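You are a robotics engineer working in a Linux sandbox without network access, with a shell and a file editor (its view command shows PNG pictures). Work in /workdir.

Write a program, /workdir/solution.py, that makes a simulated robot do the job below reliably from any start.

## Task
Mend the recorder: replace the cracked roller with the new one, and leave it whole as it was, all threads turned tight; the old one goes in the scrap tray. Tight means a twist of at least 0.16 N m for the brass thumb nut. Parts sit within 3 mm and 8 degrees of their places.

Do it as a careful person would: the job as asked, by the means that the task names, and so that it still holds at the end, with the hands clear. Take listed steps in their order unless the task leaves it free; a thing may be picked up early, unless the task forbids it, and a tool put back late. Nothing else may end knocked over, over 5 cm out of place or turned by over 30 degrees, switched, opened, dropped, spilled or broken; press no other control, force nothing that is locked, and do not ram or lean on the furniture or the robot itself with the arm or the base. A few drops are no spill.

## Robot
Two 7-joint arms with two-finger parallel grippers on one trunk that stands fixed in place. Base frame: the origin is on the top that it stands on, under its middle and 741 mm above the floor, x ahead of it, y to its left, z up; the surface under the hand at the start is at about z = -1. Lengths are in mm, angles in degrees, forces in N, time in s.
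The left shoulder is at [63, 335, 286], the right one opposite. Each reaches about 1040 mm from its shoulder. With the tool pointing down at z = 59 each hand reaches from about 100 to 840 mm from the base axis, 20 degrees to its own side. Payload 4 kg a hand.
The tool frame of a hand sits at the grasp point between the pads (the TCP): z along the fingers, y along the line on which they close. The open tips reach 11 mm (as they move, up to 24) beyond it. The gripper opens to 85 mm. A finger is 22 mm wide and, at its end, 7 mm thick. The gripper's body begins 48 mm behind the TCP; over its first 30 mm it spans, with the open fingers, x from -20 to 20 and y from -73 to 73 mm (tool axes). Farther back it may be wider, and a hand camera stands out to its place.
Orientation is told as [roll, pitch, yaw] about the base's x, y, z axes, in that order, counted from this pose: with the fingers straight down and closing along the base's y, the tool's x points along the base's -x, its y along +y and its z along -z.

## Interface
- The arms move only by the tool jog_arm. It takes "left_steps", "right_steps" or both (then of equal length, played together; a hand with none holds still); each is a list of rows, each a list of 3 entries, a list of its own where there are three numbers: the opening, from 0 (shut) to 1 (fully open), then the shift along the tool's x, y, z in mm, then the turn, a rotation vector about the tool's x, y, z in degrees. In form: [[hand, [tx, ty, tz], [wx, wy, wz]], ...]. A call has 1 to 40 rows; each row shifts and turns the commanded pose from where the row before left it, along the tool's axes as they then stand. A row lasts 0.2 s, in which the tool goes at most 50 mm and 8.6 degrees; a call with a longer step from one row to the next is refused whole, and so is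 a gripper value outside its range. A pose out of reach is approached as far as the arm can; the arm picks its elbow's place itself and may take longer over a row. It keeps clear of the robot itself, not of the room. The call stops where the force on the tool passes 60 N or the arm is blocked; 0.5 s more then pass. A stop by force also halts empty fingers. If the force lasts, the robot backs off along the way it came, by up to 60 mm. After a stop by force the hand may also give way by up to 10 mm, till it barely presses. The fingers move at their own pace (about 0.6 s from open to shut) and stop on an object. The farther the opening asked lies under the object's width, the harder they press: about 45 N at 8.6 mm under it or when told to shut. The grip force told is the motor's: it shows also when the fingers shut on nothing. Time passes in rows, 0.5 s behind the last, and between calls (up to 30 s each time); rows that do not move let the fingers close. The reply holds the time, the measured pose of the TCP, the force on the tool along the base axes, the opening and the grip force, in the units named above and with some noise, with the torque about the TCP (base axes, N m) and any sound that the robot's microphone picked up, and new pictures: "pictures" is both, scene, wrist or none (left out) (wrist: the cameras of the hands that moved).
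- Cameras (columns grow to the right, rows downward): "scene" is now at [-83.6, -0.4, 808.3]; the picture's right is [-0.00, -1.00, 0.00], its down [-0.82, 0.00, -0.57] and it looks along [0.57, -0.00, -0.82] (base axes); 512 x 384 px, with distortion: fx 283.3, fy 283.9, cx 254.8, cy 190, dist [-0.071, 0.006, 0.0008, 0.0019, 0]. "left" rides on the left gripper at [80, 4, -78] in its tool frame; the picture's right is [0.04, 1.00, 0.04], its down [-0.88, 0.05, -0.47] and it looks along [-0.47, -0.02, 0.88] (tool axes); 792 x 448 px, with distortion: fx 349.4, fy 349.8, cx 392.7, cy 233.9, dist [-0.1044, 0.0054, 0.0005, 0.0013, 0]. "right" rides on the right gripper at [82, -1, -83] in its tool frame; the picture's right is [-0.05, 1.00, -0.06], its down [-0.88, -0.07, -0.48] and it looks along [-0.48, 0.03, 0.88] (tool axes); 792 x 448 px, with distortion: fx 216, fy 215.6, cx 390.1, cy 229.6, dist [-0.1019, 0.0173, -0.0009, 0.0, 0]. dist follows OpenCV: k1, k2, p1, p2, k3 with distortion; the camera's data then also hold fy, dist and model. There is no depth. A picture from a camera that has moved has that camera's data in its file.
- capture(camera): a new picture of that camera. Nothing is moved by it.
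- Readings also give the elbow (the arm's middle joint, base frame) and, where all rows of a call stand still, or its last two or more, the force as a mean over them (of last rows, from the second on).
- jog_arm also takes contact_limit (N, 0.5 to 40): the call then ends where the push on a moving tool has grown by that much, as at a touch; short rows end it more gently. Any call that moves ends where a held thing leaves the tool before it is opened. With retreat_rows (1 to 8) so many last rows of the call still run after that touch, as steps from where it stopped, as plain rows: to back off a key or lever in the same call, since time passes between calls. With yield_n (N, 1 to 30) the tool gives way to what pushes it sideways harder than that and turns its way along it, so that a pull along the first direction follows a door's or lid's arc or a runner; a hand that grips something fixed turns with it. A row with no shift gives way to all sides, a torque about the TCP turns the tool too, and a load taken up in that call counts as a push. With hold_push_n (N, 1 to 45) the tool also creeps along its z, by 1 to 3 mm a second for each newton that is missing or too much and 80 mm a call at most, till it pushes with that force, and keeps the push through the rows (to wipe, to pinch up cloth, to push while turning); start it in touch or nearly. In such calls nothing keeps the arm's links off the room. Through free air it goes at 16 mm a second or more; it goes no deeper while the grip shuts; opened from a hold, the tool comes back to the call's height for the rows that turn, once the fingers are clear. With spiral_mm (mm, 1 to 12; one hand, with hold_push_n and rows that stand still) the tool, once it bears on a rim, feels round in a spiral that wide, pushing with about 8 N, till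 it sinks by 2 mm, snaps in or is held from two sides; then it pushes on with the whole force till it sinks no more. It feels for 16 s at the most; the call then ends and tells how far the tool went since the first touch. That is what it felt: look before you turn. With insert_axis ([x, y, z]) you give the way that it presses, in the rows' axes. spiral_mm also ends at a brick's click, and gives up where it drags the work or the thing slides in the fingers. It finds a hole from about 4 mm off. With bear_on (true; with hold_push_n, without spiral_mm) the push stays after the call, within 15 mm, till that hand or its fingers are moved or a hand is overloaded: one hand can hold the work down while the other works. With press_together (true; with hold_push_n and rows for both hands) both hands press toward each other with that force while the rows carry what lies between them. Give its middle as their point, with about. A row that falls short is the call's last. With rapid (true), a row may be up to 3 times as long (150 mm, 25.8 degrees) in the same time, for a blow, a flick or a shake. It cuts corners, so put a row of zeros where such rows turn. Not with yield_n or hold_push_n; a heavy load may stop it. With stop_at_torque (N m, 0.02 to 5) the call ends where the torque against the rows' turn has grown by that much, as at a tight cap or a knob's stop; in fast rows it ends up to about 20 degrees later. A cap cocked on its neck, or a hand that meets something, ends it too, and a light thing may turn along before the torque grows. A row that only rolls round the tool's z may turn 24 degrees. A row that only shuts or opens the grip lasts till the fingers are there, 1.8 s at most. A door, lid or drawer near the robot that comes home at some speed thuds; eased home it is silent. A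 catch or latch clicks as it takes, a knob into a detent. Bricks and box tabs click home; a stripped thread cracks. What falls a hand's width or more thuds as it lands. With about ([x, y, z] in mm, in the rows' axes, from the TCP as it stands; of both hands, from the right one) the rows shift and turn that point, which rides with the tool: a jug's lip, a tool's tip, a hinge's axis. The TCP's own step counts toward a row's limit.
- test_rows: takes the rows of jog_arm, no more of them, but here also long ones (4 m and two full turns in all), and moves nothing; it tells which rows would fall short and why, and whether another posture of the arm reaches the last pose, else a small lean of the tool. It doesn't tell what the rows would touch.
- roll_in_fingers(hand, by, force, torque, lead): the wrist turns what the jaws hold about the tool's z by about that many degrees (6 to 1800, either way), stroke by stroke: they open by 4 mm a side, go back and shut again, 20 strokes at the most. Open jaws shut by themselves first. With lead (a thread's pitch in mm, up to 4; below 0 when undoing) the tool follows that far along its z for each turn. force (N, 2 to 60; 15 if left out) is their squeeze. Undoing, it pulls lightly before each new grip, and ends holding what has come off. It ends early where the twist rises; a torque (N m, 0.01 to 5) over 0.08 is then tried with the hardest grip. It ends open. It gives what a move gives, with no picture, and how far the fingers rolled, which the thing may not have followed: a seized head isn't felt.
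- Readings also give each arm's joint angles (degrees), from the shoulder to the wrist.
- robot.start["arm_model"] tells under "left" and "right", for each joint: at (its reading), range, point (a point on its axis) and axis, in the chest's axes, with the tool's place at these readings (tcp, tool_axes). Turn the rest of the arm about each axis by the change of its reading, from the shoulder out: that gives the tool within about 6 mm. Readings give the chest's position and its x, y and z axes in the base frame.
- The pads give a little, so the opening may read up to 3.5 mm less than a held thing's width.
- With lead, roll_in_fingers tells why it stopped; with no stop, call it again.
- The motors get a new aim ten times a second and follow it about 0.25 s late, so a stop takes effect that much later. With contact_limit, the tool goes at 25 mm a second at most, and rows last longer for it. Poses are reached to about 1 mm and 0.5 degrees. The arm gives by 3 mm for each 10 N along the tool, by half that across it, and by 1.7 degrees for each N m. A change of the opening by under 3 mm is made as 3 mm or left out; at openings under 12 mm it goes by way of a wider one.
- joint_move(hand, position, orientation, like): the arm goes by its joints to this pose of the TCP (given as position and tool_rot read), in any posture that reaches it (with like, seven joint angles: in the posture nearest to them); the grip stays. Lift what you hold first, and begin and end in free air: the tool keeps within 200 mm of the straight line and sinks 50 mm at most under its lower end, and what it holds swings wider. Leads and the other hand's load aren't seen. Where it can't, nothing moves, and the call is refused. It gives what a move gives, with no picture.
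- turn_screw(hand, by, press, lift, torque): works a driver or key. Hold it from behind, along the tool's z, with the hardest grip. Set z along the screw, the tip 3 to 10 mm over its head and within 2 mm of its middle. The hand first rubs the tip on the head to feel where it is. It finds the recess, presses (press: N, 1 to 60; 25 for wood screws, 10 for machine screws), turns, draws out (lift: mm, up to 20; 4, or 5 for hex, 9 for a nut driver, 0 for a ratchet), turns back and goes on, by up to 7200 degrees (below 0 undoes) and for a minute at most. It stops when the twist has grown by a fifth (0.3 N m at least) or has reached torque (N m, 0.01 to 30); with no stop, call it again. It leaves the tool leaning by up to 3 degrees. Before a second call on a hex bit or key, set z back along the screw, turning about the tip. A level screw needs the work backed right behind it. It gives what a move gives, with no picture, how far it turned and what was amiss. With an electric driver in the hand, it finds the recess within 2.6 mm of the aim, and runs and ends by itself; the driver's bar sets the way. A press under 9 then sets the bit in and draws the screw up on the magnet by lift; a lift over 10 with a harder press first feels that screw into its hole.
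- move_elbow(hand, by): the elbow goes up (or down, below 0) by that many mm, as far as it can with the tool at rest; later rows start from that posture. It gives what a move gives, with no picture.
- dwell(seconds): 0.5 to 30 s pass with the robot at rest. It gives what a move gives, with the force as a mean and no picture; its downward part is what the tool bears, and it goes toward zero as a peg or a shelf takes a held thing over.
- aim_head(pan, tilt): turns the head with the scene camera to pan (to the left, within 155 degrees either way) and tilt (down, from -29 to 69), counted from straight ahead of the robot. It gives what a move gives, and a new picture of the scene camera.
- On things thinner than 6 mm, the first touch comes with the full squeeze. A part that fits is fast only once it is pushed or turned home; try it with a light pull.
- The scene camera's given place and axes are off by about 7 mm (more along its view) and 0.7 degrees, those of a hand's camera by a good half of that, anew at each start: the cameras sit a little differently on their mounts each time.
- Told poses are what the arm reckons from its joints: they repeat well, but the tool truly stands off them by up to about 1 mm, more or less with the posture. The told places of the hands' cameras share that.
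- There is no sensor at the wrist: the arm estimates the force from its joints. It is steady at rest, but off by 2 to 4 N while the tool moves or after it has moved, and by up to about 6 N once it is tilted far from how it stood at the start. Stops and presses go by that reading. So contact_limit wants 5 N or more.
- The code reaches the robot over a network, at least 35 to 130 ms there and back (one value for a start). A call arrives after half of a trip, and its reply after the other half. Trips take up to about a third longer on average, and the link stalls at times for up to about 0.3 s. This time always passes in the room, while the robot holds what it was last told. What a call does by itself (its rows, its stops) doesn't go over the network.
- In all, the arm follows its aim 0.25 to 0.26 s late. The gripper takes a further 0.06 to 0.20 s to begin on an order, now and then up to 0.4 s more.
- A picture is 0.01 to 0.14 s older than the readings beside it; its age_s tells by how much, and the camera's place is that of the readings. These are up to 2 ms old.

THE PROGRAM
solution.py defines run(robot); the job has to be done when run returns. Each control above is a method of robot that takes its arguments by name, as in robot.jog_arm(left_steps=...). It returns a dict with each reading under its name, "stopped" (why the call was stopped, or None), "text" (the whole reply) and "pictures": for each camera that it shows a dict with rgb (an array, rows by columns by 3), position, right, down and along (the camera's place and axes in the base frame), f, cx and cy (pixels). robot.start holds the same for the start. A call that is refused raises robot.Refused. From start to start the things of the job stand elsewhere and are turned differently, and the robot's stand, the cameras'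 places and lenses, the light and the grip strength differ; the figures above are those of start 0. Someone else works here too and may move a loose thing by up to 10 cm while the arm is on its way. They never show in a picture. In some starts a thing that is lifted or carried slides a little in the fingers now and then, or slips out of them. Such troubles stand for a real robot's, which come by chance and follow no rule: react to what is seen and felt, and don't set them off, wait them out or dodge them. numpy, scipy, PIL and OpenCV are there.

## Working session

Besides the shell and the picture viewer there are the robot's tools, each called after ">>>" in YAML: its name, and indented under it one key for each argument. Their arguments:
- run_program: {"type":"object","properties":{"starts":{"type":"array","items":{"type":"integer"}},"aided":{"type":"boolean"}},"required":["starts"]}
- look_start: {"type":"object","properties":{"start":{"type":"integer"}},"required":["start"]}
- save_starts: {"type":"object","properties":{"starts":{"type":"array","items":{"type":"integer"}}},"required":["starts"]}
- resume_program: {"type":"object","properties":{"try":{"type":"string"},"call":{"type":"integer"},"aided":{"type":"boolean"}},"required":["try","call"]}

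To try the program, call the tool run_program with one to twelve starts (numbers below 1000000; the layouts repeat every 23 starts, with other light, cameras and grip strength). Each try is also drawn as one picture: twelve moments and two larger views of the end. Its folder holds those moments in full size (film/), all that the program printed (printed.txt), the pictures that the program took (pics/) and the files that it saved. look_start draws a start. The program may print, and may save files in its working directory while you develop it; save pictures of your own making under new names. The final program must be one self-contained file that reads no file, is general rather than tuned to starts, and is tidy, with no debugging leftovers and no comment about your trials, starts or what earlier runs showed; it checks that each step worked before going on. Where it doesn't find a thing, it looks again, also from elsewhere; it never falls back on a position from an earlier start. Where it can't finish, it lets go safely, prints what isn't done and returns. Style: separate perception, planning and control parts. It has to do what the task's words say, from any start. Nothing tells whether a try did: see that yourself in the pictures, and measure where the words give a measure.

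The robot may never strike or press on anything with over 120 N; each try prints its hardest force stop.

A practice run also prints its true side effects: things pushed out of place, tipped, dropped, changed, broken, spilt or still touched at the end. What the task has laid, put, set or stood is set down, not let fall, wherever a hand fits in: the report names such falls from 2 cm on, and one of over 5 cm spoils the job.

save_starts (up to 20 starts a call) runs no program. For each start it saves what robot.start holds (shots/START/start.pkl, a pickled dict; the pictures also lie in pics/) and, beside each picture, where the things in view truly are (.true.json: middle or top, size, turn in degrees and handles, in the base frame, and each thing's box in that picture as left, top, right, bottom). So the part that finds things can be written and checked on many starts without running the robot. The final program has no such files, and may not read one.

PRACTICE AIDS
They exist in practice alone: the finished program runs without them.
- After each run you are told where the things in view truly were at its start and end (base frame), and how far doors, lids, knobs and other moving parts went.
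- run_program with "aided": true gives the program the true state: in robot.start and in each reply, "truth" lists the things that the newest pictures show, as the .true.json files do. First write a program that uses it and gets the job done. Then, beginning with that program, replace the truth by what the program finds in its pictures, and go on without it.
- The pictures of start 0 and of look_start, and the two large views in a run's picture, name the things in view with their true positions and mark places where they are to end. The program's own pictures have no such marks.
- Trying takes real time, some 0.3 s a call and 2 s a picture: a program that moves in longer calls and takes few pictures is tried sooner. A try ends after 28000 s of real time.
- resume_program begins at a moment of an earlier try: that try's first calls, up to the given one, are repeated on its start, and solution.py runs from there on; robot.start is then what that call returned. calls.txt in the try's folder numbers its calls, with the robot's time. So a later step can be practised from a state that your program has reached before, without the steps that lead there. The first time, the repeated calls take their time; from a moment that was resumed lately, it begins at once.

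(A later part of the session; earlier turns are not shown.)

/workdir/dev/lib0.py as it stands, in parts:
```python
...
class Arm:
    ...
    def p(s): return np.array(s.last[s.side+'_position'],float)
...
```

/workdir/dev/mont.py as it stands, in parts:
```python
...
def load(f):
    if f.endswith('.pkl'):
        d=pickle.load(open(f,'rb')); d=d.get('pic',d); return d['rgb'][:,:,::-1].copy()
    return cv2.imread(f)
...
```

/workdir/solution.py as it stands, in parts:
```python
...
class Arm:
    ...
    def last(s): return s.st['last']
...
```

View /workdir/tmp/m.png

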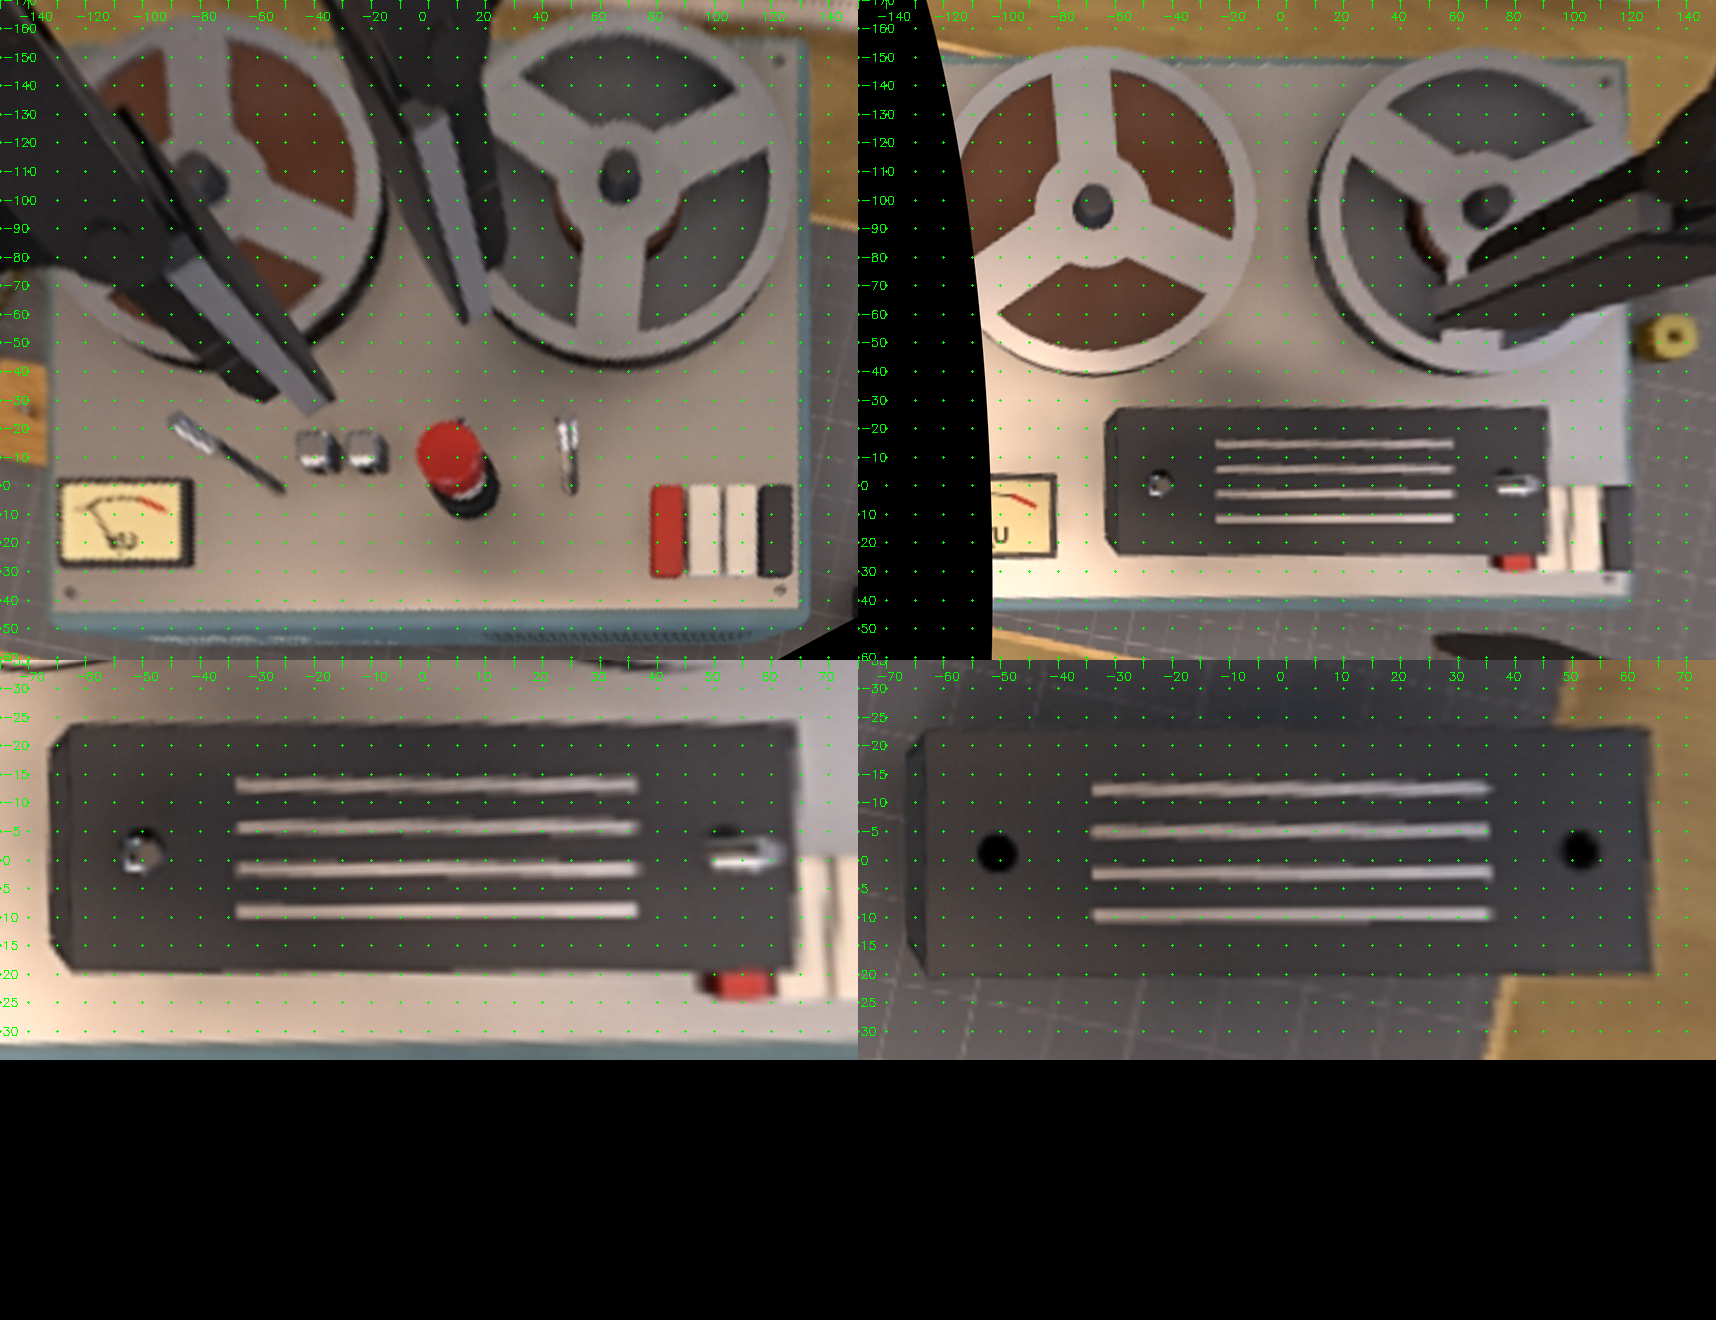

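```bash
mkdir -p /workdir/dev/src && cd /workdir && cat > dev/src/a_head.py <<'EOF'
import cv2
import numpy as np
from scipy.optimize import least_squares
from scipy.spatial.transform import Rotation

UP = np.array([0.0, 0.0, 1.0])


def heading(angle):
    """The level unit vector at this angle from the base's x."""
    return np.array([np.cos(np.radians(angle)), np.sin(np.radians(angle)), 0.0])


def bearing(vector):
    return np.degrees(np.arctan2(vector[1], vector[0]))


def wrap(angle):
    return (angle + 180.0) % 360.0 - 180.0


def at_height(point, z):
    return np.array([point[0], point[1], z], float)


def level_distance(a, b):
    return float(np.hypot(a[0] - b[0], a[1] - b[1]))


def tool_axes(attitude):
    """The tool's axes, as columns, at this [roll, pitch, yaw]."""
    return Rotation.from_euler("xyz", attitude, degrees=True).as_matrix() @ np.diag([-1.0, 1.0, -1.0])


class Frame:
    """A level frame on a thing: u along its yaw, v a quarter turn clockwise from that, w up."""

    def __init__(self, origin, yaw=90.0, scale=1.0):
        self.origin, self.yaw, self.scale = np.array(origin, float), float(yaw), float(scale)
        self.axes = np.array([heading(yaw), heading(yaw - 90), UP])

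    def to_base(self, local):
        return self.origin + self.scale * np.asarray(local, float) @ self.axes

    def to_local(self, point):
        return (np.asarray(point, float) - self.origin) @ self.axes.T / self.scale

    def at(self, u, v, w=0.0):
        return self.to_base([u, v, w])


class Grid:
    """A raster over a frame's plane; columns run along u and rows along v."""

    def __init__(self, frame, half_u, half_v, step):
        self.frame, self.step = frame, step
        self.half = np.round(np.array([half_u, half_v]) / step).astype(int)
        self.u, self.v = np.meshgrid(*(step * np.arange(-n, n + 1.0) for n in self.half))

    def points(self):
        return self.frame.to_base(np.dstack([self.u, self.v, np.zeros_like(self.u)]))

    def point(self, pixel):
        return self.frame.at(*((np.asarray(pixel, float) - self.half) * self.step))

    def pixels(self, points):
        return self.frame.to_local(points)[..., :2] / self.step + self.half


class View:
    """A picture with the place and the lens of its camera."""

    def __init__(self, picture, tool=np.eye(3)):
        self.rgb = np.asarray(picture["rgb"], np.float32)
        self.tool = tool
        self.told_position = np.array(picture["position"], float)
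        self.told_axes = Rotation.from_matrix([picture["right"], picture["down"], picture["along"]]).as_matrix()
        self.focal = np.array([picture["f"], picture.get("fy", picture["f"])], float)
        self.centre = np.array([picture["cx"], picture["cy"]], float)
        self.dist = np.array(picture.get("dist", np.zeros(5)), float)
        self.mount(np.zeros(6))

    def mount(self, error):
        """Corrects the camera's told pose by a shift and a turn in the tool's axes."""
        self.position = self.told_position + self.tool @ error[:3]
        self.axes = self.told_axes @ Rotation.from_rotvec(self.tool @ error[3:], degrees=True).as_matrix().T
        return self

    def project(self, points):
        """The pixels of base points; those outside the lens's field land far off the picture."""
        seen = (np.asarray(points, float) - self.position) @ self.axes.T
        depth = np.maximum(seen[..., 2], 1.0)
        x, y = seen[..., 0] / depth, seen[..., 1] / depth
        k1, k2, p1, p2, k3 = self.dist
        r = x * x + y * y
        gain = 1 + r * (k1 + r * (k2 + r * k3))
        bent = np.stack([x * gain + 2 * p1 * x * y + p2 * (r + 2 * x * x),
                         y * gain + p1 * (r + 2 * y * y) + 2 * p2 * x * y], -1)
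        in_field = (r < 9) & (1 + r * (3 * k1 + r * (5 * k2 + r * 7 * k3)) > 0.1)
        return np.where(in_field[..., None], bent * self.focal + self.centre, -1000.0)

    def sees(self, points):
        pixels = self.project(points)
        return np.all((pixels >= 1) & (pixels <= np.array(self.rgb.shape[1::-1]) - 2), -1)

    def sample(self, points, image=None):
        """The picture's values at a two-dimensional array of base points."""
        pixels = self.project(points).astype(np.float32)
        return cv2.remap(self.rgb if image is None else image, pixels, None, cv2.INTER_LINEAR,
                         borderMode=cv2.BORDER_REPLICATE)


def tones(rgb):
    """Brightness, redness and yellowness as logarithms, so that the light's strength and cast only add to them."""
    r, g, b = np.moveaxis(np.log(np.asarray(rgb, np.float32) + 8.0), -1, 0)
    return np.stack([(r + 2 * g + b) / 4, r - g, g - b], -1)


def sketch_recorder(u, v):
    """The recorder from above, in rough colours."""
    sketch = np.full(u.shape + (3,), (100, 100, 105), np.float32)
    sketch[(abs(u) < 132) & (abs(v + 55) < 100)] = (190, 185, 180)
    for middle, colour in ((70, (160, 160, 160)), (-70, (160, 140, 130))):
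        sketch[np.hypot(u - middle, v + 98) < 50] = colour
        sketch[np.hypot(u - middle, v + 98) < 20] = (200, 200, 200)
        sketch[np.hypot(u - middle, v + 98) < 7] = (70, 70, 70)
    for left, right, colour in ((-128, -84, (215, 190, 135)), (78, 90, (160, 55, 45)), (115, 127, (60, 60, 60))):
        sketch[(u > left) & (u < right) & (abs(v - 14) < 15)] = colour
    sketch[(abs(u) < 66) & (abs(v) < 27)] = (50, 50, 52)
    sketch[(abs(u) < 35) & (abs(v) < 12)] = (80, 80, 82)
    return sketch


def find_recorder(view, area):
    """The recorder's rough frame within an area (a Grid near the deck's height), and how well it matches."""
    points = area.points()
    plan = tones(view.sample(points))
    seen = view.sees(points)
    plan[~seen] = np.median(plan, (0, 1))
    patch = Grid(area.frame, 175, 175, area.step)
    best = (-1.0, None)
    for yaw in range(0, 360, 4):
        u, v, _ = np.moveaxis(Frame(area.frame.origin, yaw, 1.025).to_local(patch.points()), -1, 0)
        sketch = cv2.GaussianBlur(tones(sketch_recorder(u, v - 55)), (0, 0), 1.0)
        near = ((abs(u) < 150) & (abs(v) < 115))[..., None]
        sketch = (sketch - sketch.mean((0, 1), where=near)) * near
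        _, score, _, corner = cv2.minMaxLoc(cv2.matchTemplate(plan, sketch, cv2.TM_CCOEFF_NORMED))
        if score > best[0]:
            best = (score, Frame(Frame(area.point(corner + patch.half), yaw).at(0, 56, 30), yaw, 1.025))
    return best
EOF
cat > tmp/a.py <<'EOF'
exec(open('dev/src/a_head.py').read())
import pickle,json,glob,time
for s in sorted(int(x.split('/')[1]) for x in glob.glob('shots/*')):
    d=pickle.load(open(f'shots/{s}/start.pkl','rb'))
    t=json.load(open(f'shots/{s}/pics/000_scene.true.json'))['things']
    for c in('left','right'): t+=json.load(open(f'shots/{s}/pics/000_{c}.true.json'))['things']
    c=[x for x in t if x['name']=='head cover'][0]
    out=[]
    for cam in('scene','left','right'):
        t0=time.time(); sc,F=find_recorder(View(d['pictures'][cam]),Grid(Frame([550,0,90]),750,450,4))
        out.append('%.2f %s %d'%(sc,np.round(F.origin-c['centre'])[:2],wrap(F.yaw-c['yaw'])))
    print(s,out,round(time.time()-t0,2),[p.get('model') for p in d['pictures'].values()],np.round(d['left_joint angles']),np.round(d['right_joint angles']),np.round(d['left_position']),np.round(d['right_position']))
EOF
python tmp/a.py; cat runs/024_start0/pics/*.json | head -40
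```

```text
0 ['0.59 [15. 10.] -1', '0.55 [-5. -2.] -1', '0.53 [-1. -2.] -1'] 0.83 ['radial', 'radial', 'radial'] [ 32.  12. -10.  76.   2.  92. 138.] [114. -29.  66.  91.  27. 101. 134.] [369.  73. 397.] [ 360. -286.  409.]
1 ['0.45 [-4. -2.] -2', '0.52 [-4.  2.] -2', '0.34 [ 249. -703.] -110'] 0.82 ['radial', 'radial', 'radial'] [121. -25.  80.  96.  24.  89. 138.] [-37.  28. -61.  75.  24.  91. 160.] [384. 254. 360.] [ 499. -336.  360.]
2 ['0.52 [-4.  7.] 1', '0.51 [-8. -1.] 1', '0.43 [-12.  -5.] 1'] 0.84 ['radial', 'radial', 'radial'] [ 39.  10.   1.  80.  -0.  89. 142.] [-15.  12. -42.  90.   8.  81. 152.] [366.  88. 386.] [ 410. -207.  340.]
3 ['0.57 [4. 1.] 1', '0.47 [-8.  1.] 1', '0.50 [-4. -7.] 1'] 0.87 ['radial', 'radial', 'radial'] [ -4.  18. -41.  82.  12.  84. 143.] [ 31.  -3.   4.  91.   0.  93. 153.] [434. 153. 346.] [ 320. -198.  411.]
4 ['0.52 [2. 8.] -2', '0.51 [-6.  0.] 2', '0.40 [  83. -533.] -110'] 0.85 ['radial', 'radial', 'radial'] [ 37.  28.  -3.  52.   1. 100. 141.] [  37.   11.   65.   94.  -10.   81. -152.] [459.  14. 401.] [ 412. -426.  340.]
5 ['0.52 [1. 6.] 0', '0.41 [-7.  6.] 0', '0.37 [ -3. -10.] 0'] 0.83 ['radial', 'radial', 'radial'] [  8.  18. -28.  80.   8.  84. 145.] [-41.  32. -81.  82.  32.  92. 142.] [440. 133. 344.] [ 464. -283.  349.]
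6 ['0.55 [-33.   8.] 1', '0.51 [-1.  4.] 1', '0.49 [ -9. -12.] 1'] 0.89 ['radial', 'radial', 'radial'] [ 21.  24. -22.  64.   9.  93. 139.] [120. -32.  68.  92.  30. 100. 130.] [455.  66. 379.] [ 371. -272.  394.]
7 ['0.55 [ 8. -3.] 2', '0.49 [-4. -7.] 2', '0.46 [ -4. -11.] 2'] 0.8 ['radial', 'radial', 'radial'] [-17.   8. -39.  92.   5.  81. 158.] [ 16.  10. -25.  89.   4.  82. 139.] [398. 230. 347.] [ 361. -108.  350.]
8 ['0.58 [ 9. 14.] -1', '0.48 [-11.  -2.] -1', '0.44 [-11. -10.] -1'] 0.81 ['radial', 'radial', 'radial'] [ 16.   9. -24.  81.   3.  91. 141.] [-41.  28. -87.  95.  28.  84. 131.] [358. 115. 399.] [ 401. -226.  320.]
9 ['0.50 [ -0. -14.] -2', '0.42 [-20. -10.] -2', '0.47 [-8. -2.] -2'] 0.86 ['radial', 'radial', 'radial'] [  7.   5. -29.  93.   3.  82. 145.] [-25.  21. -66.  88.  20.  84. 138.] [346. 146. 354.] [ 419. -189.  338.]
10 ['0.54 [-6.  4.] -1', '0.51 [-2. -4.] -1', '0.49 [2. 4.] 3'] 0.91 ['radial', 'radial', 'radial'] [ 23.  24. -18.  67.   7.  91. 141.] [101. -16.  58.  96.  13.  92. 136.] [455.  66. 368.] [ 311. -212.  395.]
11 ['0.58 [-24.  12.] 2', '0.54 [-4.  4.] 2', '0.51 [-8. -8.] 2'] 0.85 ['radial', 'radial', 'radial'] [ 24.  13. -20.  84.   5.  84. 136.] [126. -33.  73.  93.  32.  97. 127.] [368.  75. 352.] [ 385. -252.  374.]
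12 ['0.56 [-10.  15.] 1', '0.40 [ 118. -113.] 13', '0.41 [-10.  -5.] 1'] 0.95 ['radial', 'radial', 'radial'] [ -14.   24.   34.   74.  -13.   86. -134.] [123. -25.  83.  99.  25.  84. 136.] [451. 599. 334.] [ 387. -249.  333.]
13 ['0.53 [-22.   4.] 2', '0.46 [-10.   4.] 2', '0.41 [-2. -8.] 2'] 0.81 ['radial', 'radial', 'radial'] [ 16.   8. -22.  82.   3.  90. 142.] [-34.  30. -73.  81.  29.  89. 144.] [357. 120. 396.] [ 476. -262.  341.]
14 ['0.59 [11.  5.] -1', '0.52 [-5.  5.] -1', '0.47 [-5. -3.] -1'] 0.86 ['radial', 'radial', 'radial'] [ -7.  15. -39.  83.   9.  86. 148.] [ 31.  -2.   3.  91.   0.  91. 152.] [424. 177. 363.] [ 325. -190.  402.]
15 ['0.61 [5. 3.] 1', '0.53 [-3. -5.] 1', '0.47 [-3. -1.] 1'] 0.87 ['radial', 'radial', 'radial'] [  5.   6. -32.  84.   3.  91. 143.] [-26.  24. -56.  80.  20.  86. 152.] [350. 136. 400.] [ 479. -257.  345.]
16 ['0.51 [ 6. 12.] 1', '0.34 [270. -73.] -99', '0.43 [ -6. -16.] 5'] 0.91 ['radial', 'radial', 'radial'] [ 18.  34. -20.  54.  11.  94. 145.] [121. -38.  64.  98.  34.  99. 123.] [538.  78. 348.] [ 364. -281.  365.]
17 ['0.58 [ 3. 24.] 2', '0.46 [-1.  4.] 2', '0.50 [-9. -8.] 2'] 0.8 ['radial', 'radial', 'radial'] [ 17.  35. -23.  59.  13.  88. 143.] [125. -36.  69.  96.  33.  97. 124.] [538.  72. 313.] [ 377. -263.  364.]
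18 ['0.53 [-8.  2.] 2', '0.61 [-4.  2.] 2', '0.44 [-8. -6.] 2'] 0.94 ['radial', 'radial', 'radial'] [ 29.  -4.   3.  95.   0.  90. 154.] [ -5.  19. -43.  82.  13.  84. 142.] [314. 206. 393.] [ 434. -153.  347.]
19 ['0.53 [ -7. -13.] -2', '0.57 [-10.   3.] 2', '0.46 [-7. -5.] -2'] 0.83 ['radial', 'radial', 'radial'] [ 29.  -1.   0.  86.   0.  95. 151.] [ 36.  11.  -3.  78.   1.  91. 141.] [329. 182. 422.] [367. -83. 395.]
20 ['0.56 [-8. -1.] 1', '0.43 [-4. -1.] 1', '0.41 [-11.  -1.] 5'] 0.89 ['radial', 'radial', 'radial'] [ 23.  37. -17.  48.  10.  97. 144.] [112. -31.  66.  99.  28.  94. 133.] [541.  50. 352.] [ 357. -290.  363.]
21 ['0.56 [-12.  10.] 1', '0.49 [-12.   2.] 1', '0.50 [-8. -2.] 1'] 0.91 ['radial', 'radial', 'radial'] [ 25.  13. -18.  84.   4.  84. 137.] [112. -30.  65.  93.  27. 100. 134.] [369.  77. 352.] [ 357. -291.  400.]
22 ['0.58 [-12.  15.] 1', '0.44 [  0. -13.] 1', '0.37 [ 134. -510.] -87'] 0.89 ['radial', 'radial', 'radial'] [ 36.  11.  -4.  75.   1.  94. 140.] [  46.   23.   73.   89.  -22.   84. -152.] [367.  81. 408.] [ 466. -356.  329.]
23 ['0.58 [-9.  6.] -1', '0.50 [-5. -2.] -1', '0.56 [-9. -6.] -1'] 0.9 ['radial', 'radial', 'radial'] [ 14.  10. -28.  85.   5.  86. 138.] [-38.  32. -80.  80.  31.  93. 142.] [361. 104. 370.] [ 469. -274.  358.]
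24 ['0.53 [-8. -6.] -2', '0.50 [-12.  -2.] -2', '0.35 [ 242. -281.] 126'] 0.95 ['radial', 'radial', 'radial'] [115. -22.  80. 102.  22.  83. 142.] [132. -46.  84.  82.  46. 100. 139.] [376. 265. 331.] [ 499. -337.  331.]
31 ['0.55 [-7. -2.] -1', '0.46 [-7. -2.] -1', '0.49 [-7. -6.] -1'] 0.97 ['radial', 'radial', 'radial'] [ -6.  19. -44.  82.  13.  84. 142.] [-24.  22. -64.  90.  19.  81. 138.] [433. 154. 348.] [ 420. -187.  322.]
41 ['0.52 [-4.  6.] 2', '0.52 [-0. -2.] 2', '0.43 [-4. -6.] 2'] 0.91 ['radial', 'radial', 'radial'] [ 94. -15.  52.  93.  12.  96. 138.] [  0.  20. -37.  84.  12.  80. 142.] [304. 222. 421.] [ 438. -141.  321.]
45 ['0.56 [ 12. -17.] 1', '0.54 [-8. -1.] 1', '0.38 [-7. -1.] 5'] 0.88 ['radial', 'radial', 'radial'] [ 36.  12.  -3.  84.   1.  85. 140.] [123. -40.  67. 103.  36.  94. 121.] [368.  79. 359.] [ 369. -275.  332.]
46 ['0.57 [-1.  2.] -1', '0.47 [-5. -2.] -1', '0.49 [-5. -6.] -1'] 0.86 ['radial', 'radial', 'radial'] [ 36.  12.  -5.  79.   1.  90. 140.] [122. -25.  82.  99.  25.  85. 137.] [368.  77. 385.] [ 386. -251.  334.]
47 ['0.55 [-12.   2.] -2', '0.62 [-8.  2.] -2', '0.34 [ 140. -172.] -86'] 0.95 ['radial', 'radial', 'radial'] [ 29.  -1.   1.  90.  -0.  91. 151.] [-41.  38. -69.  91.  36.  77. 148.] [329. 180. 404.] [ 499. -336.  244.]
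1000 ['0.60 [ 8. 16.] 2', '0.47 [-0.  4.] 2', '0.38 [226. -81.] 122'] 0.91 ['radial', 'radial', 'radial'] [ 16.  35. -25.  57.  14.  90. 143.] [-51.  34. -88.  92.  34.  87. 142.] [539.  72. 325.] [ 440. -320.  313.]
1023 ['0.54 [ 4. -5.] 2', '0.50 [-4. -5.] -2', '0.35 [  42. -462.] -118'] 0.98 ['radial', 'radial', 'radial'] [ 28.  10. -12.  81.   2.  90. 141.] [117. -39.  62. 103.  34.  97. 123.] [364.  99. 389.] [ 352. -296.  346.]
{"position": [646.5, 46.0, 268.6], "right": [0.6339, -0.7724, -0.0391], "down": [-0.6706, -0.5741, 0.4697], "along": [-0.3852, -0.2716, -0.882], "f": 349.4, "cx": 392.7, "cy": 233.9, "fy": 349.8, "dist": [-0.1044, 0.0054, 0.0005, 0.0013, 0], "model": "radial", "age_s": 0.056}{"position": [584.8, -96.9, 255.2], "right": [-0.986, -0.1623, -0.0387], "down": [-0.1616, 0.872, 0.462], "along": [-0.0412, 0.4618, -0.8861], "f": 349.4, "cx": 392.7, "cy": 233.9, "fy": 349.8, "dist": [-0.1044, 0.0054, 0.0005, 0.0013, 0], "model": "radial", "age_s": 0.043}{"position": [585.1, -97.2, 202.2], "right": [-0.9864, -0.1601, -0.0372], "down": [-0.1589, 0.8704, 0.4659], "along": [-0.0422, 0.4655, -0.884], "f": 349.4, "cx": 392.7, "cy": 233.9, "fy": 349.8, "dist": [-0.1044, 0.0054, 0.0005, 0.0013, 0], "model": "radial", "age_s": 0.036}{"position": [584.3, -97.1, 269.8], "right": [-0.9865, -0.1599, -0.0377], "down": [-0.1589, 0.8705, 0.4657], "along": [-0.0416, 0.4653, -0.8841], "f": 349.4, "cx": 392.7, "cy": 233.9, "fy": 349.8, "dist": [-0.1044, 0.0054, 0.0005, 0.0013, 0], "model": "radial", "age_s": 0.029}{"position": [562.3, 115.4, 240.5], "right": [0.9764, 0.2135, -0.0346], "down": [0.2046, -0.8596, 0.4682], "along": [0.0702, -0.4642, -0.883], "f": 349.4, "cx": 392.7, "cy": 233.9, "fy": 349.8, "dist": [-0.1044, 0.0054, 0.0005, 0.0013, 0], "model": "radial", "age_s":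 0.054}{"position": [563.7, 116.5, 230.8], "right": [0.976, 0.2139, -0.041], "down": [0.2076, -0.8565, 0.4725], "along": [0.066, -0.4697, -0.8804], "f": 349.4, "cx": 392.7, "cy": 233.9, "fy": 349.8, "dist": [-0.1044, 0.0054, 0.0005, 0.0013, 0], "model": "radial", "age_s": 0.028}{"position": [491.6, 34.3, 229.5], "right": [-0.1079, 0.9931, -0.0454], "down": [0.872, 0.1164, 0.4754], "along": [0.4775, 0.0117, -0.8785], "f": 349.4, "cx": 392.7, "cy": 233.9, "fy": 349.8, "dist": [-0.1044, 0.0054, 0.0005, 0.0013, 0], "model": "radial", "age_s": 0.035}{"position": [511.4, 88.0, 227.6], "right": [0.5648, 0.8238, -0.0501], "down": [0.7421, -0.4804, 0.4675], "along": [0.361, -0.3012, -0.8826], "f": 349.4, "cx": 392.7, "cy": 233.9, "fy": 349.8, "dist": [-0.1044, 0.0054, 0.0005, 0.0013, 0], "model": "radial", "age_s": 0.039}{"position": [604.9, -38.5, 226.6], "right": [-0.8843, -0.4659, -0.0321], "down": [-0.4267, 0.7783, 0.4606], "along": [-0.1896, 0.421, -0.887], "f": 349.4, "cx": 392.7, "cy": 233.9, "fy": 349.8, "dist": [-0.1044, 0.0054, 0.0005, 0.0013, 0], "model": "radial", "age_s": 0.024}
```

```bash
cd /workdir && python - <<'EOF'
s=open('dev/src/a_head.py').read()
i=s.index('class View:'); j=s.index('def sketch_recorder')
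open('dev/src/a_head.py','w').write(s[:i].rstrip()+'\n')
open('dev/src/b_perception.py','w').write('''# ======================================================================================================================
# Perception
# ======================================================================================================================

'''+s[i:j]+'''def best_match(view, area, sketch, half, yaws, scale):
    """Where in the area (a Grid) a sketch of this half size fits best: the correlation and the sketch's frame."""
    reach = scale * np.hypot(*half)
    patch = Grid(area.frame, reach, reach, area.step)
    points = Grid(area.frame, *((area.half + patch.half) * area.step), area.step).points()
    plan = tones(view.sample(points))
    plan[~view.sees(points)] = np.median(plan, (0, 1))
    best = (-1.0, area.frame)
    for yaw in yaws:
        u, v, _ = np.moveaxis(Frame(area.frame.origin, yaw, scale).to_local(patch.points()), -1, 0)
        inside = ((abs(u) < half[0]) & (abs(v) < half[1])).astype(np.float32)
        model = cv2.GaussianBlur(tones(sketch(u, v)), (0, 0), 0.8)
        model = (model - model[inside > 0].mean(0)) * inside[..., None]
        sums = [cv2.matchTemplate(layer, inside, cv2.TM_CCORR) for layer in cv2.split(plan)]
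        spread = cv2.matchTemplate((plan ** 2).sum(-1), inside, cv2.TM_CCORR) - sum(s * s for s in sums) / inside.sum()
        spread = np.maximum(spread, 0.01 * inside.sum())
        scores = cv2.matchTemplate(plan, model, cv2.TM_CCORR) / np.sqrt(spread * (model ** 2).sum())
        _, score, _, pixel = cv2.minMaxLoc(scores)
        if score > best[0]:
            best = (score, Frame(area.point(pixel), yaw, scale))
    return best


def canvas(u, colour):
    return np.full(u.shape + (3,), colour, np.float32)


def sketch_recorder(u, v):
    sketch = canvas(u, (100, 100, 105))
    sketch[(abs(u) < 132) & (abs(v) < 100)] = (190, 185, 180)
    for middle, colour in ((70, (160, 160, 160)), (-70, (160, 140, 130))):
        reel = np.hypot(u - middle, v + 43)
        sketch[reel < 50], sketch[reel < 20], sketch[reel < 7] = colour, 200, 70
    for left, right, colour in ((-128, -84, (215, 190, 135)), (78, 90, (160, 55, 45)), (115, 127, 60)):
        sketch[(u > left) & (u < right) & (abs(v - 69) < 15)] = colour
    sketch[(abs(u) < 66) & (abs(v - 55) < 27)] = 50
    sketch[(abs(u) < 35) & (abs(v - 55) < 12)] = 80
    return sketch


def stripes(u, v, blur):
    """How much of each point the cover's four stripes take up, when seen with this blur."""
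    def band(x, half):
        return (np.tanh((x + half) / blur) - np.tanh((x - half) / blur)) / 2
    return band(u, STRIPE_END) * sum(band(v - k * STRIPE_PITCH, 1.1) for k in (-1.5, -0.5, 0.5, 1.5))


def sketch_cover(u, v):
    return canvas(u, 55) + 130 * stripes(u, v, 0.8)[..., None]


def find_recorder(view, area):
    """The recorder's rough frame within an area at about its deck's height, or None."""
    score, body = best_match(view, area, sketch_recorder, (150, 115), range(0, 360, 4), USUAL_SCALE)
    return score, Frame(body.at(0, -BODY_V, 30), body.yaw, body.scale)


def find_cover(view, guess, radius, turn):
    """The corners of the cover's striped field, within a radius and a turn of a guess of its frame, or None."""
    yaws = guess.yaw + np.arange(-turn, turn + 1, 3)
    score, rough = best_match(view, Grid(Frame(guess.origin), radius, radius, 1), sketch_cover, (41, 19), yaws, guess.scale)
    if score < 0.45:
        return None
    field = Grid(rough, STRIPE_END + 5, 17, 0.5)
    light = view.sample(field.points()).min(-1).ravel()
    u, v = field.u.ravel(), field.v.ravel()

    def warp(p):
        return np.eye(2) + p[2:6].reshape(2, 2) / 30

    def misfit(p):
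        pattern = stripes(*warp(p) @ [u - p[0], v - p[1]], p[6])
        terms = np.column_stack([pattern, pattern * u, pattern * u * u, pattern * v, np.ones_like(u), u, v])
        return terms @ np.linalg.lstsq(terms, light, rcond=None)[0] - light

    fit = least_squares(misfit, [0, 0, 0, 0, 0, 0, 1.5], max_nfev=40)
    if fit.fun.var() > 0.25 * light.var() or not view.sees(field.points()).all():
        return None
    corners = np.linalg.solve(warp(fit.x), STRIPE_CORNERS[:, :2].T).T + fit.x[:2]
    return rough.to_base(np.c_[corners, np.zeros(4)])
''')
EOF
cat >> dev/src/a_head.py <<'EOF'


USUAL_SCALE = 1.025
BODY_V = -56.0
STRIPE_END, STRIPE_PITCH = 35.0, 7.35
STRIPE_CORNERS = np.array([[a * STRIPE_END, b * 1.5 * STRIPE_PITCH, 0] for a in (-1, 1) for b in (-1, 1)])
EOF
cat > tmp/a.py <<'EOF'
for f in('a_head','b_perception'): exec(open(f'dev/src/{f}.py').read())
import pickle,json,glob,time
np.set_printoptions(precision=2,suppress=True,linewidth=170)
for f in ['004_start0/cov0','004_start0/cov1','004_start0/cov2','024_start0/v4','022_start0/v4']:
    d=pickle.load(open(f'runs/{f}.pkl','rb')); t0=time.time()
    c=find_cover(View(d.get('pic',d)),Frame([570,-5,120],92,1.025),50,12)
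    print(f,None if c is None else Frame([579.5,-16.5,120],97).to_local(c)[:,:2].ravel(),time.time()-t0)
o=[]
for s in sorted(int(x.split('/')[1]) for x in glob.glob('shots/*')):
    d=pickle.load(open(f'shots/{s}/start.pkl','rb'))
    t=json.load(open(f'shots/{s}/pics/000_scene.true.json'))['things']
    for c in('left','right'): t+=json.load(open(f'shots/{s}/pics/000_{c}.true.json'))['things']
    c=[x for x in t if x['name']=='head cover'][0]
    out=[]
    for cam in('scene','left','right'):
        t0=time.time(); sc,F=find_recorder(View(d['pictures'][cam]),Grid(Frame([550,0,90]),550,300,4))
        out.append('%.2f %s %d'%(sc,np.round(F.origin-c['centre'])[:2],wrap(F.yaw-c['yaw'])))
    print(s,out,round(time.time()-t0,2))
m=d['arm_model']['left']; P=np.array(m['point']); print(P,m['tcp'],np.linalg.norm(P[3]-P[1]),np.linalg.norm(P[5]-P[3]),np.linalg.norm(P[5]-m['tcp']), list(d.keys()))
EOF
python tmp/a.py
```

```text
004_start0/cov0 [-32.56  -9.99 -32.65  12.    37.39 -10.59  37.31  11.4 ] 0.3836781978607178
004_start0/cov1 [-32.63 -10.36 -32.73  11.57  37.08 -10.95  36.97  10.98] 0.4863293170928955
004_start0/cov2 [-33.82 -12.46 -33.41   9.61  35.67 -12.63  36.08   9.44] 0.451092004776001
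024_start0/v4 [-33.87 -13.12 -33.59   8.94  36.13 -13.27  36.41   8.79] 0.580758810043335
022_start0/v4 [-39.7   -9.27 -39.53  12.84  30.16  -9.07  30.34  13.04] 0.5919206142425537
0 ['0.73 [20. 10.] -1', '0.66 [ 0. -2.] -1', '0.64 [ 0. -2.] -1'] 1.47
1 ['0.58 [-3. -2.] -2', '0.65 [1. 2.] -2', '0.44 [ 257. -708.] -110'] 1.54
2 ['0.72 [1. 7.] 1', '0.68 [-7. -1.] 1', '0.55 [-11.  -5.] 1'] 1.47
3 ['0.74 [6. 1.] 1', '0.58 [-6.  1.] 1', '0.63 [-2. -7.] 1'] 1.46
4 ['0.74 [7. 8.] 2', '0.64 [-1. -0.] 2', '0.46 [-9. -8.] 6'] 1.37
5 ['0.70 [6. 6.] 0', '0.53 [-6.  2.] 0', '0.51 [ -2. -10.] 0'] 1.38
6 ['0.68 [-31.   8.] 1', '0.60 [1. 4.] 1', '0.59 [ -3. -12.] 1'] 1.25
7 ['0.72 [10. -3.] 2', '0.60 [-2. -7.] 2', '0.54 [ -2. -11.] 2'] 1.25
8 ['0.73 [10. 14.] -1', '0.63 [-10.  -2.] -1', '0.54 [-10. -10.] -1'] 1.25
9 ['0.70 [  5. -14.] 2', '0.52 [-19. -10.] -2', '0.59 [-7. -2.] -2'] 1.3
10 ['0.72 [-1.  4.] -1', '0.64 [-1. -4.] -1', '0.59 [3. 4.] 3'] 1.23
11 ['0.74 [-19.  12.] 2', '0.67 [-3.  0.] -2', '0.61 [-7. -8.] 2'] 1.28
12 ['0.77 [-5. 15.] 1', '0.48 [ 119. -113.] 13', '0.52 [-9. -5.] 1'] 1.28
13 ['0.67 [-21.   4.] -2', '0.60 [-9. -0.] 2', '0.53 [-1. -8.] 2'] 1.27
14 ['0.74 [13.  6.] -1', '0.60 [-3.  6.] -1', '0.56 [-3. -2.] -1'] 1.26
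15 ['0.79 [6. 3.] 1', '0.66 [-2. -5.] 1', '0.56 [-2. -1.] -3'] 1.28
16 ['0.70 [ 7. 12.] 1', '0.47 [279. -78.] -111', '0.52 [ -1. -12.] 1'] 1.32
17 ['0.73 [ 4. 24.] 2', '0.54 [0. 4.] 2', '0.58 [-8. -8.] 2'] 1.31
18 ['0.62 [-7.  2.] 2', '0.74 [-3.  2.] 2', '0.56 [-7. -2.] 2'] 1.31
19 ['0.64 [ -5. -13.] -2', '0.73 [-8.  3.] 2', '0.58 [-5. -5.] -2'] 1.29
20 ['0.75 [-6. -1.] 1', '0.58 [-2. -1.] 1', '0.53 [ 42. 526.] -27'] 1.25
21 ['0.73 [-7. 10.] 1', '0.61 [-11.   2.] 1', '0.61 [-7. -2.] 1'] 1.28
22 ['0.73 [-6. 11.] 1', '0.64 [  2. -13.] 1', '0.47 [ 138. -511.] -87'] 1.3
23 ['0.75 [-8.  6.] -1', '0.60 [ 0. -2.] -1', '0.65 [-4. -6.] -1'] 1.31
24 ['0.66 [-7. -6.] -2', '0.63 [-11.  -2.] -2', '0.46 [ 270. -259.] 126'] 1.36
31 ['0.73 [-6. -2.] -1', '0.61 [-2. -2.] -1', '0.60 [-2. -6.] -1'] 1.28
41 ['0.69 [1. 6.] 2', '0.64 [ 1. -2.] 2', '0.58 [-3. -6.] 2'] 1.25
45 ['0.68 [ 14. -17.] 1', '0.68 [-6. -1.] 1', '0.45 [  59. -441.] 21'] 1.28
46 ['0.74 [4. 2.] -1', '0.57 [-4. -2.] -1', '0.60 [-4. -6.] -1'] 1.31
47 ['0.67 [-7.  2.] -2', '0.73 [-3.  2.] -2', '0.44 [ 140. -173.] -86'] 1.28
1000 ['0.73 [13. 16.] 2', '0.59 [1. 4.] 2', '0.49 [233. -75.] 122'] 1.29
1023 ['0.71 [ 5. -5.] 2', '0.66 [-3. -5.] -2', '0.48 [ 277. -369.] 10'] 1.27
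[[  60.   330.  -128.3]
 [  62.5  334.8    0. ]
 [  96.8  324.   207.4]
 [ 124.2  302.7  415. ]
 [ 281.7  166.   413.5]
 [ 363.6   98.9  412.7]
 [ 363.7   98.8  245.2]] [363.8, 98.8, 103.2] 420.7877136989624 314.4075221746452 309.50008077543373 ['stopped', 'text', 'time_s', 'left_position', 'left_tool_rot', 'left_wrist_force', 'left_torque', 'left_grip_width', 'left_grasp_force', 'left_joint angles', 'left_elbow', 'right_position', 'right_tool_rot', 'right_wrist_force', 'right_torque', 'right_grip_width', 'right_grasp_force', 'right_joint angles', 'right_elbow', 'chest position', 'chest axes', 'head pan, tilt', 'pictures', 'arm_model']
```

```bash
cd /workdir && python - <<'EOF'
s=open('dev/src/b_perception.py').read()
s=s.replace("    return score, Frame(body.at(0, -BODY_V, 30), body.yaw, body.scale)","    return Frame(body.at(0, -BODY_V, 30), body.yaw, body.scale) if score > 0.5 else None")
s+='''

def frame_of_cover(corners):
    along = corners[2:].mean(0) - corners[:2].mean(0)
    return Frame(corners.mean(0), bearing(along), np.linalg.norm(along) / (2 * STRIPE_END))


def calibrate(sightings, guess, doubt):
    """A hand camera's mounting error, the cover's frame and the misfit in pixels, from (view, stripe corners) pairs.

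    doubt tells by how much the guess may be off in x, y, z, yaw and scale."""
    pixels = [view.project(corners) for view, corners in sightings]
    prior = np.r_[np.zeros(6), guess.origin, guess.yaw, guess.scale]
    spread = np.r_[4, 4, 4, 0.5, 0.5, 0.5, doubt]

    def misfit(p):
        corners = Frame(p[6:9], *p[9:]).to_base(STRIPE_CORNERS)
        off = [view.mount(p[:6]).project(corners) - seen for (view, _), seen in zip(sightings, pixels)]
        return np.r_[np.ravel(off), 0.3 * (p - prior) / spread]

    fit = least_squares(misfit, prior, loss="soft_l1", f_scale=0.6)
    return fit.x[:6], Frame(fit.x[6:9], *fit.x[9:]), np.sqrt(np.mean(fit.fun ** 2))
'''
open('dev/src/b_perception.py','w').write(s)
EOF
cat > dev/src/c_planning.py <<'EOF'
# ======================================================================================================================
# Planning
# ======================================================================================================================

class Arm:
    """What one arm can reach, and where it has to go to see something."""

    def __init__(self, model, chest, camera):
        shoulder, elbow, wrist = np.array(model["point"], float)[1::2]
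        self.shoulder = shoulder + chest
        self.sign = np.sign(shoulder[1])
        self.span = np.linalg.norm(elbow - shoulder) + np.linalg.norm(wrist - elbow) - 15
        self.hand_length = np.linalg.norm(model["tcp"] - wrist)
        self.camera = camera

    def spare_reach(self, position, attitude=(0, 0, 0)):
        wrist = position - self.hand_length * tool_axes(attitude)[:, 2]
        return self.span - np.linalg.norm(wrist - self.shoulder)

    def easy_yaw(self, position):
        """The yaw at which the last joint stands in the middle of its range."""
        return bearing(position - self.shoulder) + 180

    def twist(self, position, yaw):
        return wrap(yaw - self.easy_yaw(position))

    def posture(self, position, yaw, elbow_out=False):
        """Rough joint angles for a pose, with the elbow up or swung outward."""
        turn, twist = -self.sign * bearing(position - self.shoulder), -self.sign * self.twist(position, yaw)
        if elbow_out:
            return [float(turn - 55), 50, -75, 95, 20, 60, float(twist)]
        return [float(turn), 30, 0, 75, 0, 75, float(twist)]

    def viewpoint(self, target, yaw, height, ahead, aside):
        """The TCP at which the camera, from this height, sees the target at these slopes ahead of and beside it."""
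        camera = target + height * (UP - ahead * heading(yaw) - aside * heading(yaw + 90))
        return camera - tool_axes([0, 0, yaw]) @ self.camera
EOF
cat > dev/src/d_control.py <<'EOF'
# ======================================================================================================================
# Control
# ======================================================================================================================

class Trouble(Exception):
    """A step that could not be done."""


class Hand:
    """Moves and senses with one arm."""

    def __init__(self, robot, side, readings):
        self.robot, self.side, self.readings = robot, side, readings
        self.opening = min(self.width, FULL_OPENING)
        self.mount = np.zeros(6)
        camera = self.axes.T @ (self.look().position - self.position)
        self.arm = Arm(robot.start["arm_model"][side], np.array(readings["chest position"], float), camera)

    def reading(self, name):
        return np.array(self.readings[f"{self.side}_{name}"], float)

    position = property(lambda self: self.reading("position"))
    attitude = property(lambda self: self.reading("tool_rot"))
    axes = property(lambda self: tool_axes(self.attitude))
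    force = property(lambda self: self.reading("wrist_force"))
    width = property(lambda self: float(self.reading("grip_width")))

    def note(self, reply):
        self.readings.update(reply)
        return reply

    def look(self):
        return View(self.robot.capture(camera=self.side)["pictures"][self.side], self.axes).mount(self.mount)

    def row(self, shift=(0, 0, 0), turn=(0, 0, 0)):
        return [float(self.opening / FULL_OPENING), [float(x) for x in shift], [float(x) for x in turn]]

    def jog(self, rows, **options):
        for first in range(0, len(rows), 40):
            reply = self.note(self.robot.jog_arm(**{f"{self.side}_steps": rows[first:first + 40]}, **options))
            if reply["stopped"]:
                break
        return reply

    def move(self, position, attitude=None, step=40.0):
        """Goes through free air to a pose, turning the way that keeps the last joint in its range."""
        start = self.attitude
        turn = np.zeros(3) if attitude is None else attitude - start
        turn[2] = (self.arm.twist(position, start[2] + turn[2]) + self.arm.easy_yaw(position)
                   - self.arm.twist(self.position, start[2]) - self.arm.easy_yaw(self.position))
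        shift = position - self.position
        count = int(max(np.linalg.norm(shift) / step, np.linalg.norm(turn) / 8)) + 1
        axes = [tool_axes(start + turn * k / count) for k in range(count + 1)]
        rows = [self.row(a.T @ shift / count, Rotation.from_matrix(a.T @ b).as_rotvec(degrees=True))
                for a, b in zip(axes, axes[1:])]
        reply = self.jog(rows + [self.row()])
        if np.linalg.norm(self.position - position) > 10:
            raise Trouble(f"the {self.side} hand fell short of its goal ({reply['stopped'] or 'out of reach'})")

    def settle(self, position, attitude):
        """Goes to a pose as exactly as the arm can."""
        for _ in range(4):
            self.move(position, attitude)
            if level_distance(self.position, position) < 0.3:
                break

    def repose(self, position, attitude, elbow_out=False):
        """Goes to a pose by the joints, which also sets the elbow."""
        self.note(self.robot.joint_move(hand=self.side, position=[float(x) for x in position],
                                        orientation=[float(x) for x in wrap(np.array(attitude))],
                                        like=self.arm.posture(position, attitude[2], elbow_out)))

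    def shift(self, vector, step=40.0, **options):
        count = int(np.linalg.norm(vector) / step) + 1
        return self.jog([self.row(self.axes.T @ vector / count)] * count, **options)

    def rise_to(self, z, step=40.0):
        if z > self.position[2] + 1:
            self.shift((z - self.position[2]) * UP, step)

    def lower_to(self, z, step=1.5):
        """Goes down to z or till it touches something; tells whether it touched. A touch has to be felt twice."""
        stop = np.inf
        while self.shift((z - self.position[2]) * UP, step, contact_limit=6)["stopped"]:
            if self.position[2] > stop - 0.5:
                return True
            stop, step = self.position[2], min(step, 1.5)
        return False

    def grip(self, opening):
        self.opening = float(np.clip(opening, 0, FULL_OPENING))
        self.jog([self.row()] * 2)
EOF
cat > dev/hook.py <<'EOF'


import pickle, time
class Spy:
    """development only: counts calls, keeps pictures with the truth"""
    def __init__(s,robot,n0=0):
        s._r=robot; s.start=robot.start; s.Refused=robot.Refused; s.n=n0; s.truth={}; s.t=0; s.log=open('trace.txt','w'); s.last=dict(robot.start)
    def __getattr__(s,name):
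        f=getattr(s._r,name)
        def call(**k):
            s.n+=1
            try: r=f(**k)
            except Exception as e:
                print(s.n,name,'REFUSED',e,file=s.log,flush=True); raise
            s.last.update(r); s.t=s.last['time_s']
            side=k.get('hand') or ('left' if 'left_steps' in k else 'right' if 'right_steps' in k else None)
            import traceback
            where='>'.join(x.name for x in traceback.extract_stack()[:-1] if x.name not in('run','<module>','jog','<lambda>','main','_run'))[-70:]
            if side:
                g=lambda n:r.get(side+'_'+n)
                extra=[l for l in r['text'].split('\n') if not l.startswith(('left_','right_','chest','head','time')) and 'joints allow' not in l]
                print(s.n,s.t,where,side[0],g('position'),g('tool_rot'),'F',g('wrist_force'),'T',g('torque'),'w',g('grip_width'),g('grasp_force'),'q',[round(x) for x in g('joint angles')],'ez',g('elbow')[2],[e[:110] for e in extra] or '',file=s.log,flush=True)
            else: print(s.n,s.t,where,name,k,file=s.log,flush=True)
            for c,p in (r.get('pictures') or {}).items():
                p=dict(p); p['rgb']=cv2.imencode('.png',np.asarray(p['rgb']))[1]
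                pickle.dump({'pic':p,'truth':r.get('truth'),'p':s.last.get(c+'_position'),'rot':s.last.get(c+'_tool_rot'),'w':s.last.get(c+'_grip_width'),'where':where},open(f'v{s.n:04d}_{c}.pkl','wb'))
                s.truth=r.get('truth')
            return r
        return call
EOF
cat dev/src/{a_head,b_perception,c_planning,d_control}.py dev/hook.py > solution.py; cat >> solution.py <<'EOF'
FULL_OPENING=85.
def run(robot):
    np.set_printoptions(precision=2,suppress=True,linewidth=170)
    robot=Spy(robot); rd=dict(robot.start); T0=time.time()
    hands=[Hand(robot,s,rd) for s in('left','right')]
    def home(h):
        h.rise_to(380); p=np.array([430,h.arm.sign*450,380]); h.repose(p,[0,0,180])
    for h in hands: home(h)
    rec=find_recorder(View(robot.capture(camera='scene')['pictures']['scene']),Grid(Frame([550,0,90]),550,300,4))
    doubt=[50,50,50,10,0.1]
    for h in hands:
        def view(t,yaw,height,ahead,aside):
            p=h.arm.viewpoint(t,yaw,height,ahead,aside)
            if h.arm.spare_reach(p)<0 or abs(h.arm.twist(p,yaw))>135: print('skip',h.side,yaw); return None
            h.rise_to(p[2]); h.move(p,[0,0,yaw]); return h.look()
        S=[]
        for dy,hh,ah,sd in((105,230,0.3,0),(70,150,0.25,-0.3),(20,150,0.25,0.4),(20,145,0.25,-0.4),(65,145,0.7,0),(115,145,0.6,0.3),(160,145,0.25,0.4),(160,150,0.25,-0.4),(110,145,0.25,0.3)):
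            v=view(rec.origin,rec.yaw+dy,hh,ah,sd)
            if v is None: continue
            c=find_cover(v,rec,50 if not S else 20,9)
            if c is None: print('no cover',dy); continue
            if not S and h.side=='left': rec=Frame(c.mean(0),frame_of_cover(c).yaw,rec.scale)
            S.append((v,c))
        if len(S)<3: print('few'); home(h); continue
        h.mount,F,rms=calibrate(S,rec,doubt); print(h.side,v and v.focal,h.arm.camera,len(S),h.mount,F.origin,F.yaw,F.scale,rms,[(t['centre'],t['size'],t['yaw'],t['foot_top_z']) for t in robot.truth if 'cover' in t['name']])
        rec=F
        p=rec.origin+45*UP
        if h.arm.spare_reach(p)>0:
            h.opening=0; h.move(p+15*UP,[0,0,rec.yaw+90]); h.move(p-12*UP); h.lower_to(p[2]-35,0.8); print('touch',h.position[2]-24); h.opening=85; h.rise_to(p[2]+15)
        view(rec.at(0,15,-36),rec.yaw+105,190,0.2,0)
        for u,v_ in([(230,-50)] if h.side=='left' else [(0,90),(-230,50),(-230,-110)]):
            view(rec.at(u,v_,-110),rec.yaw+90,300,0.35,0)
        home(h)
    print('real',time.time()-T0)
EOF
```

```text
(no output)
```

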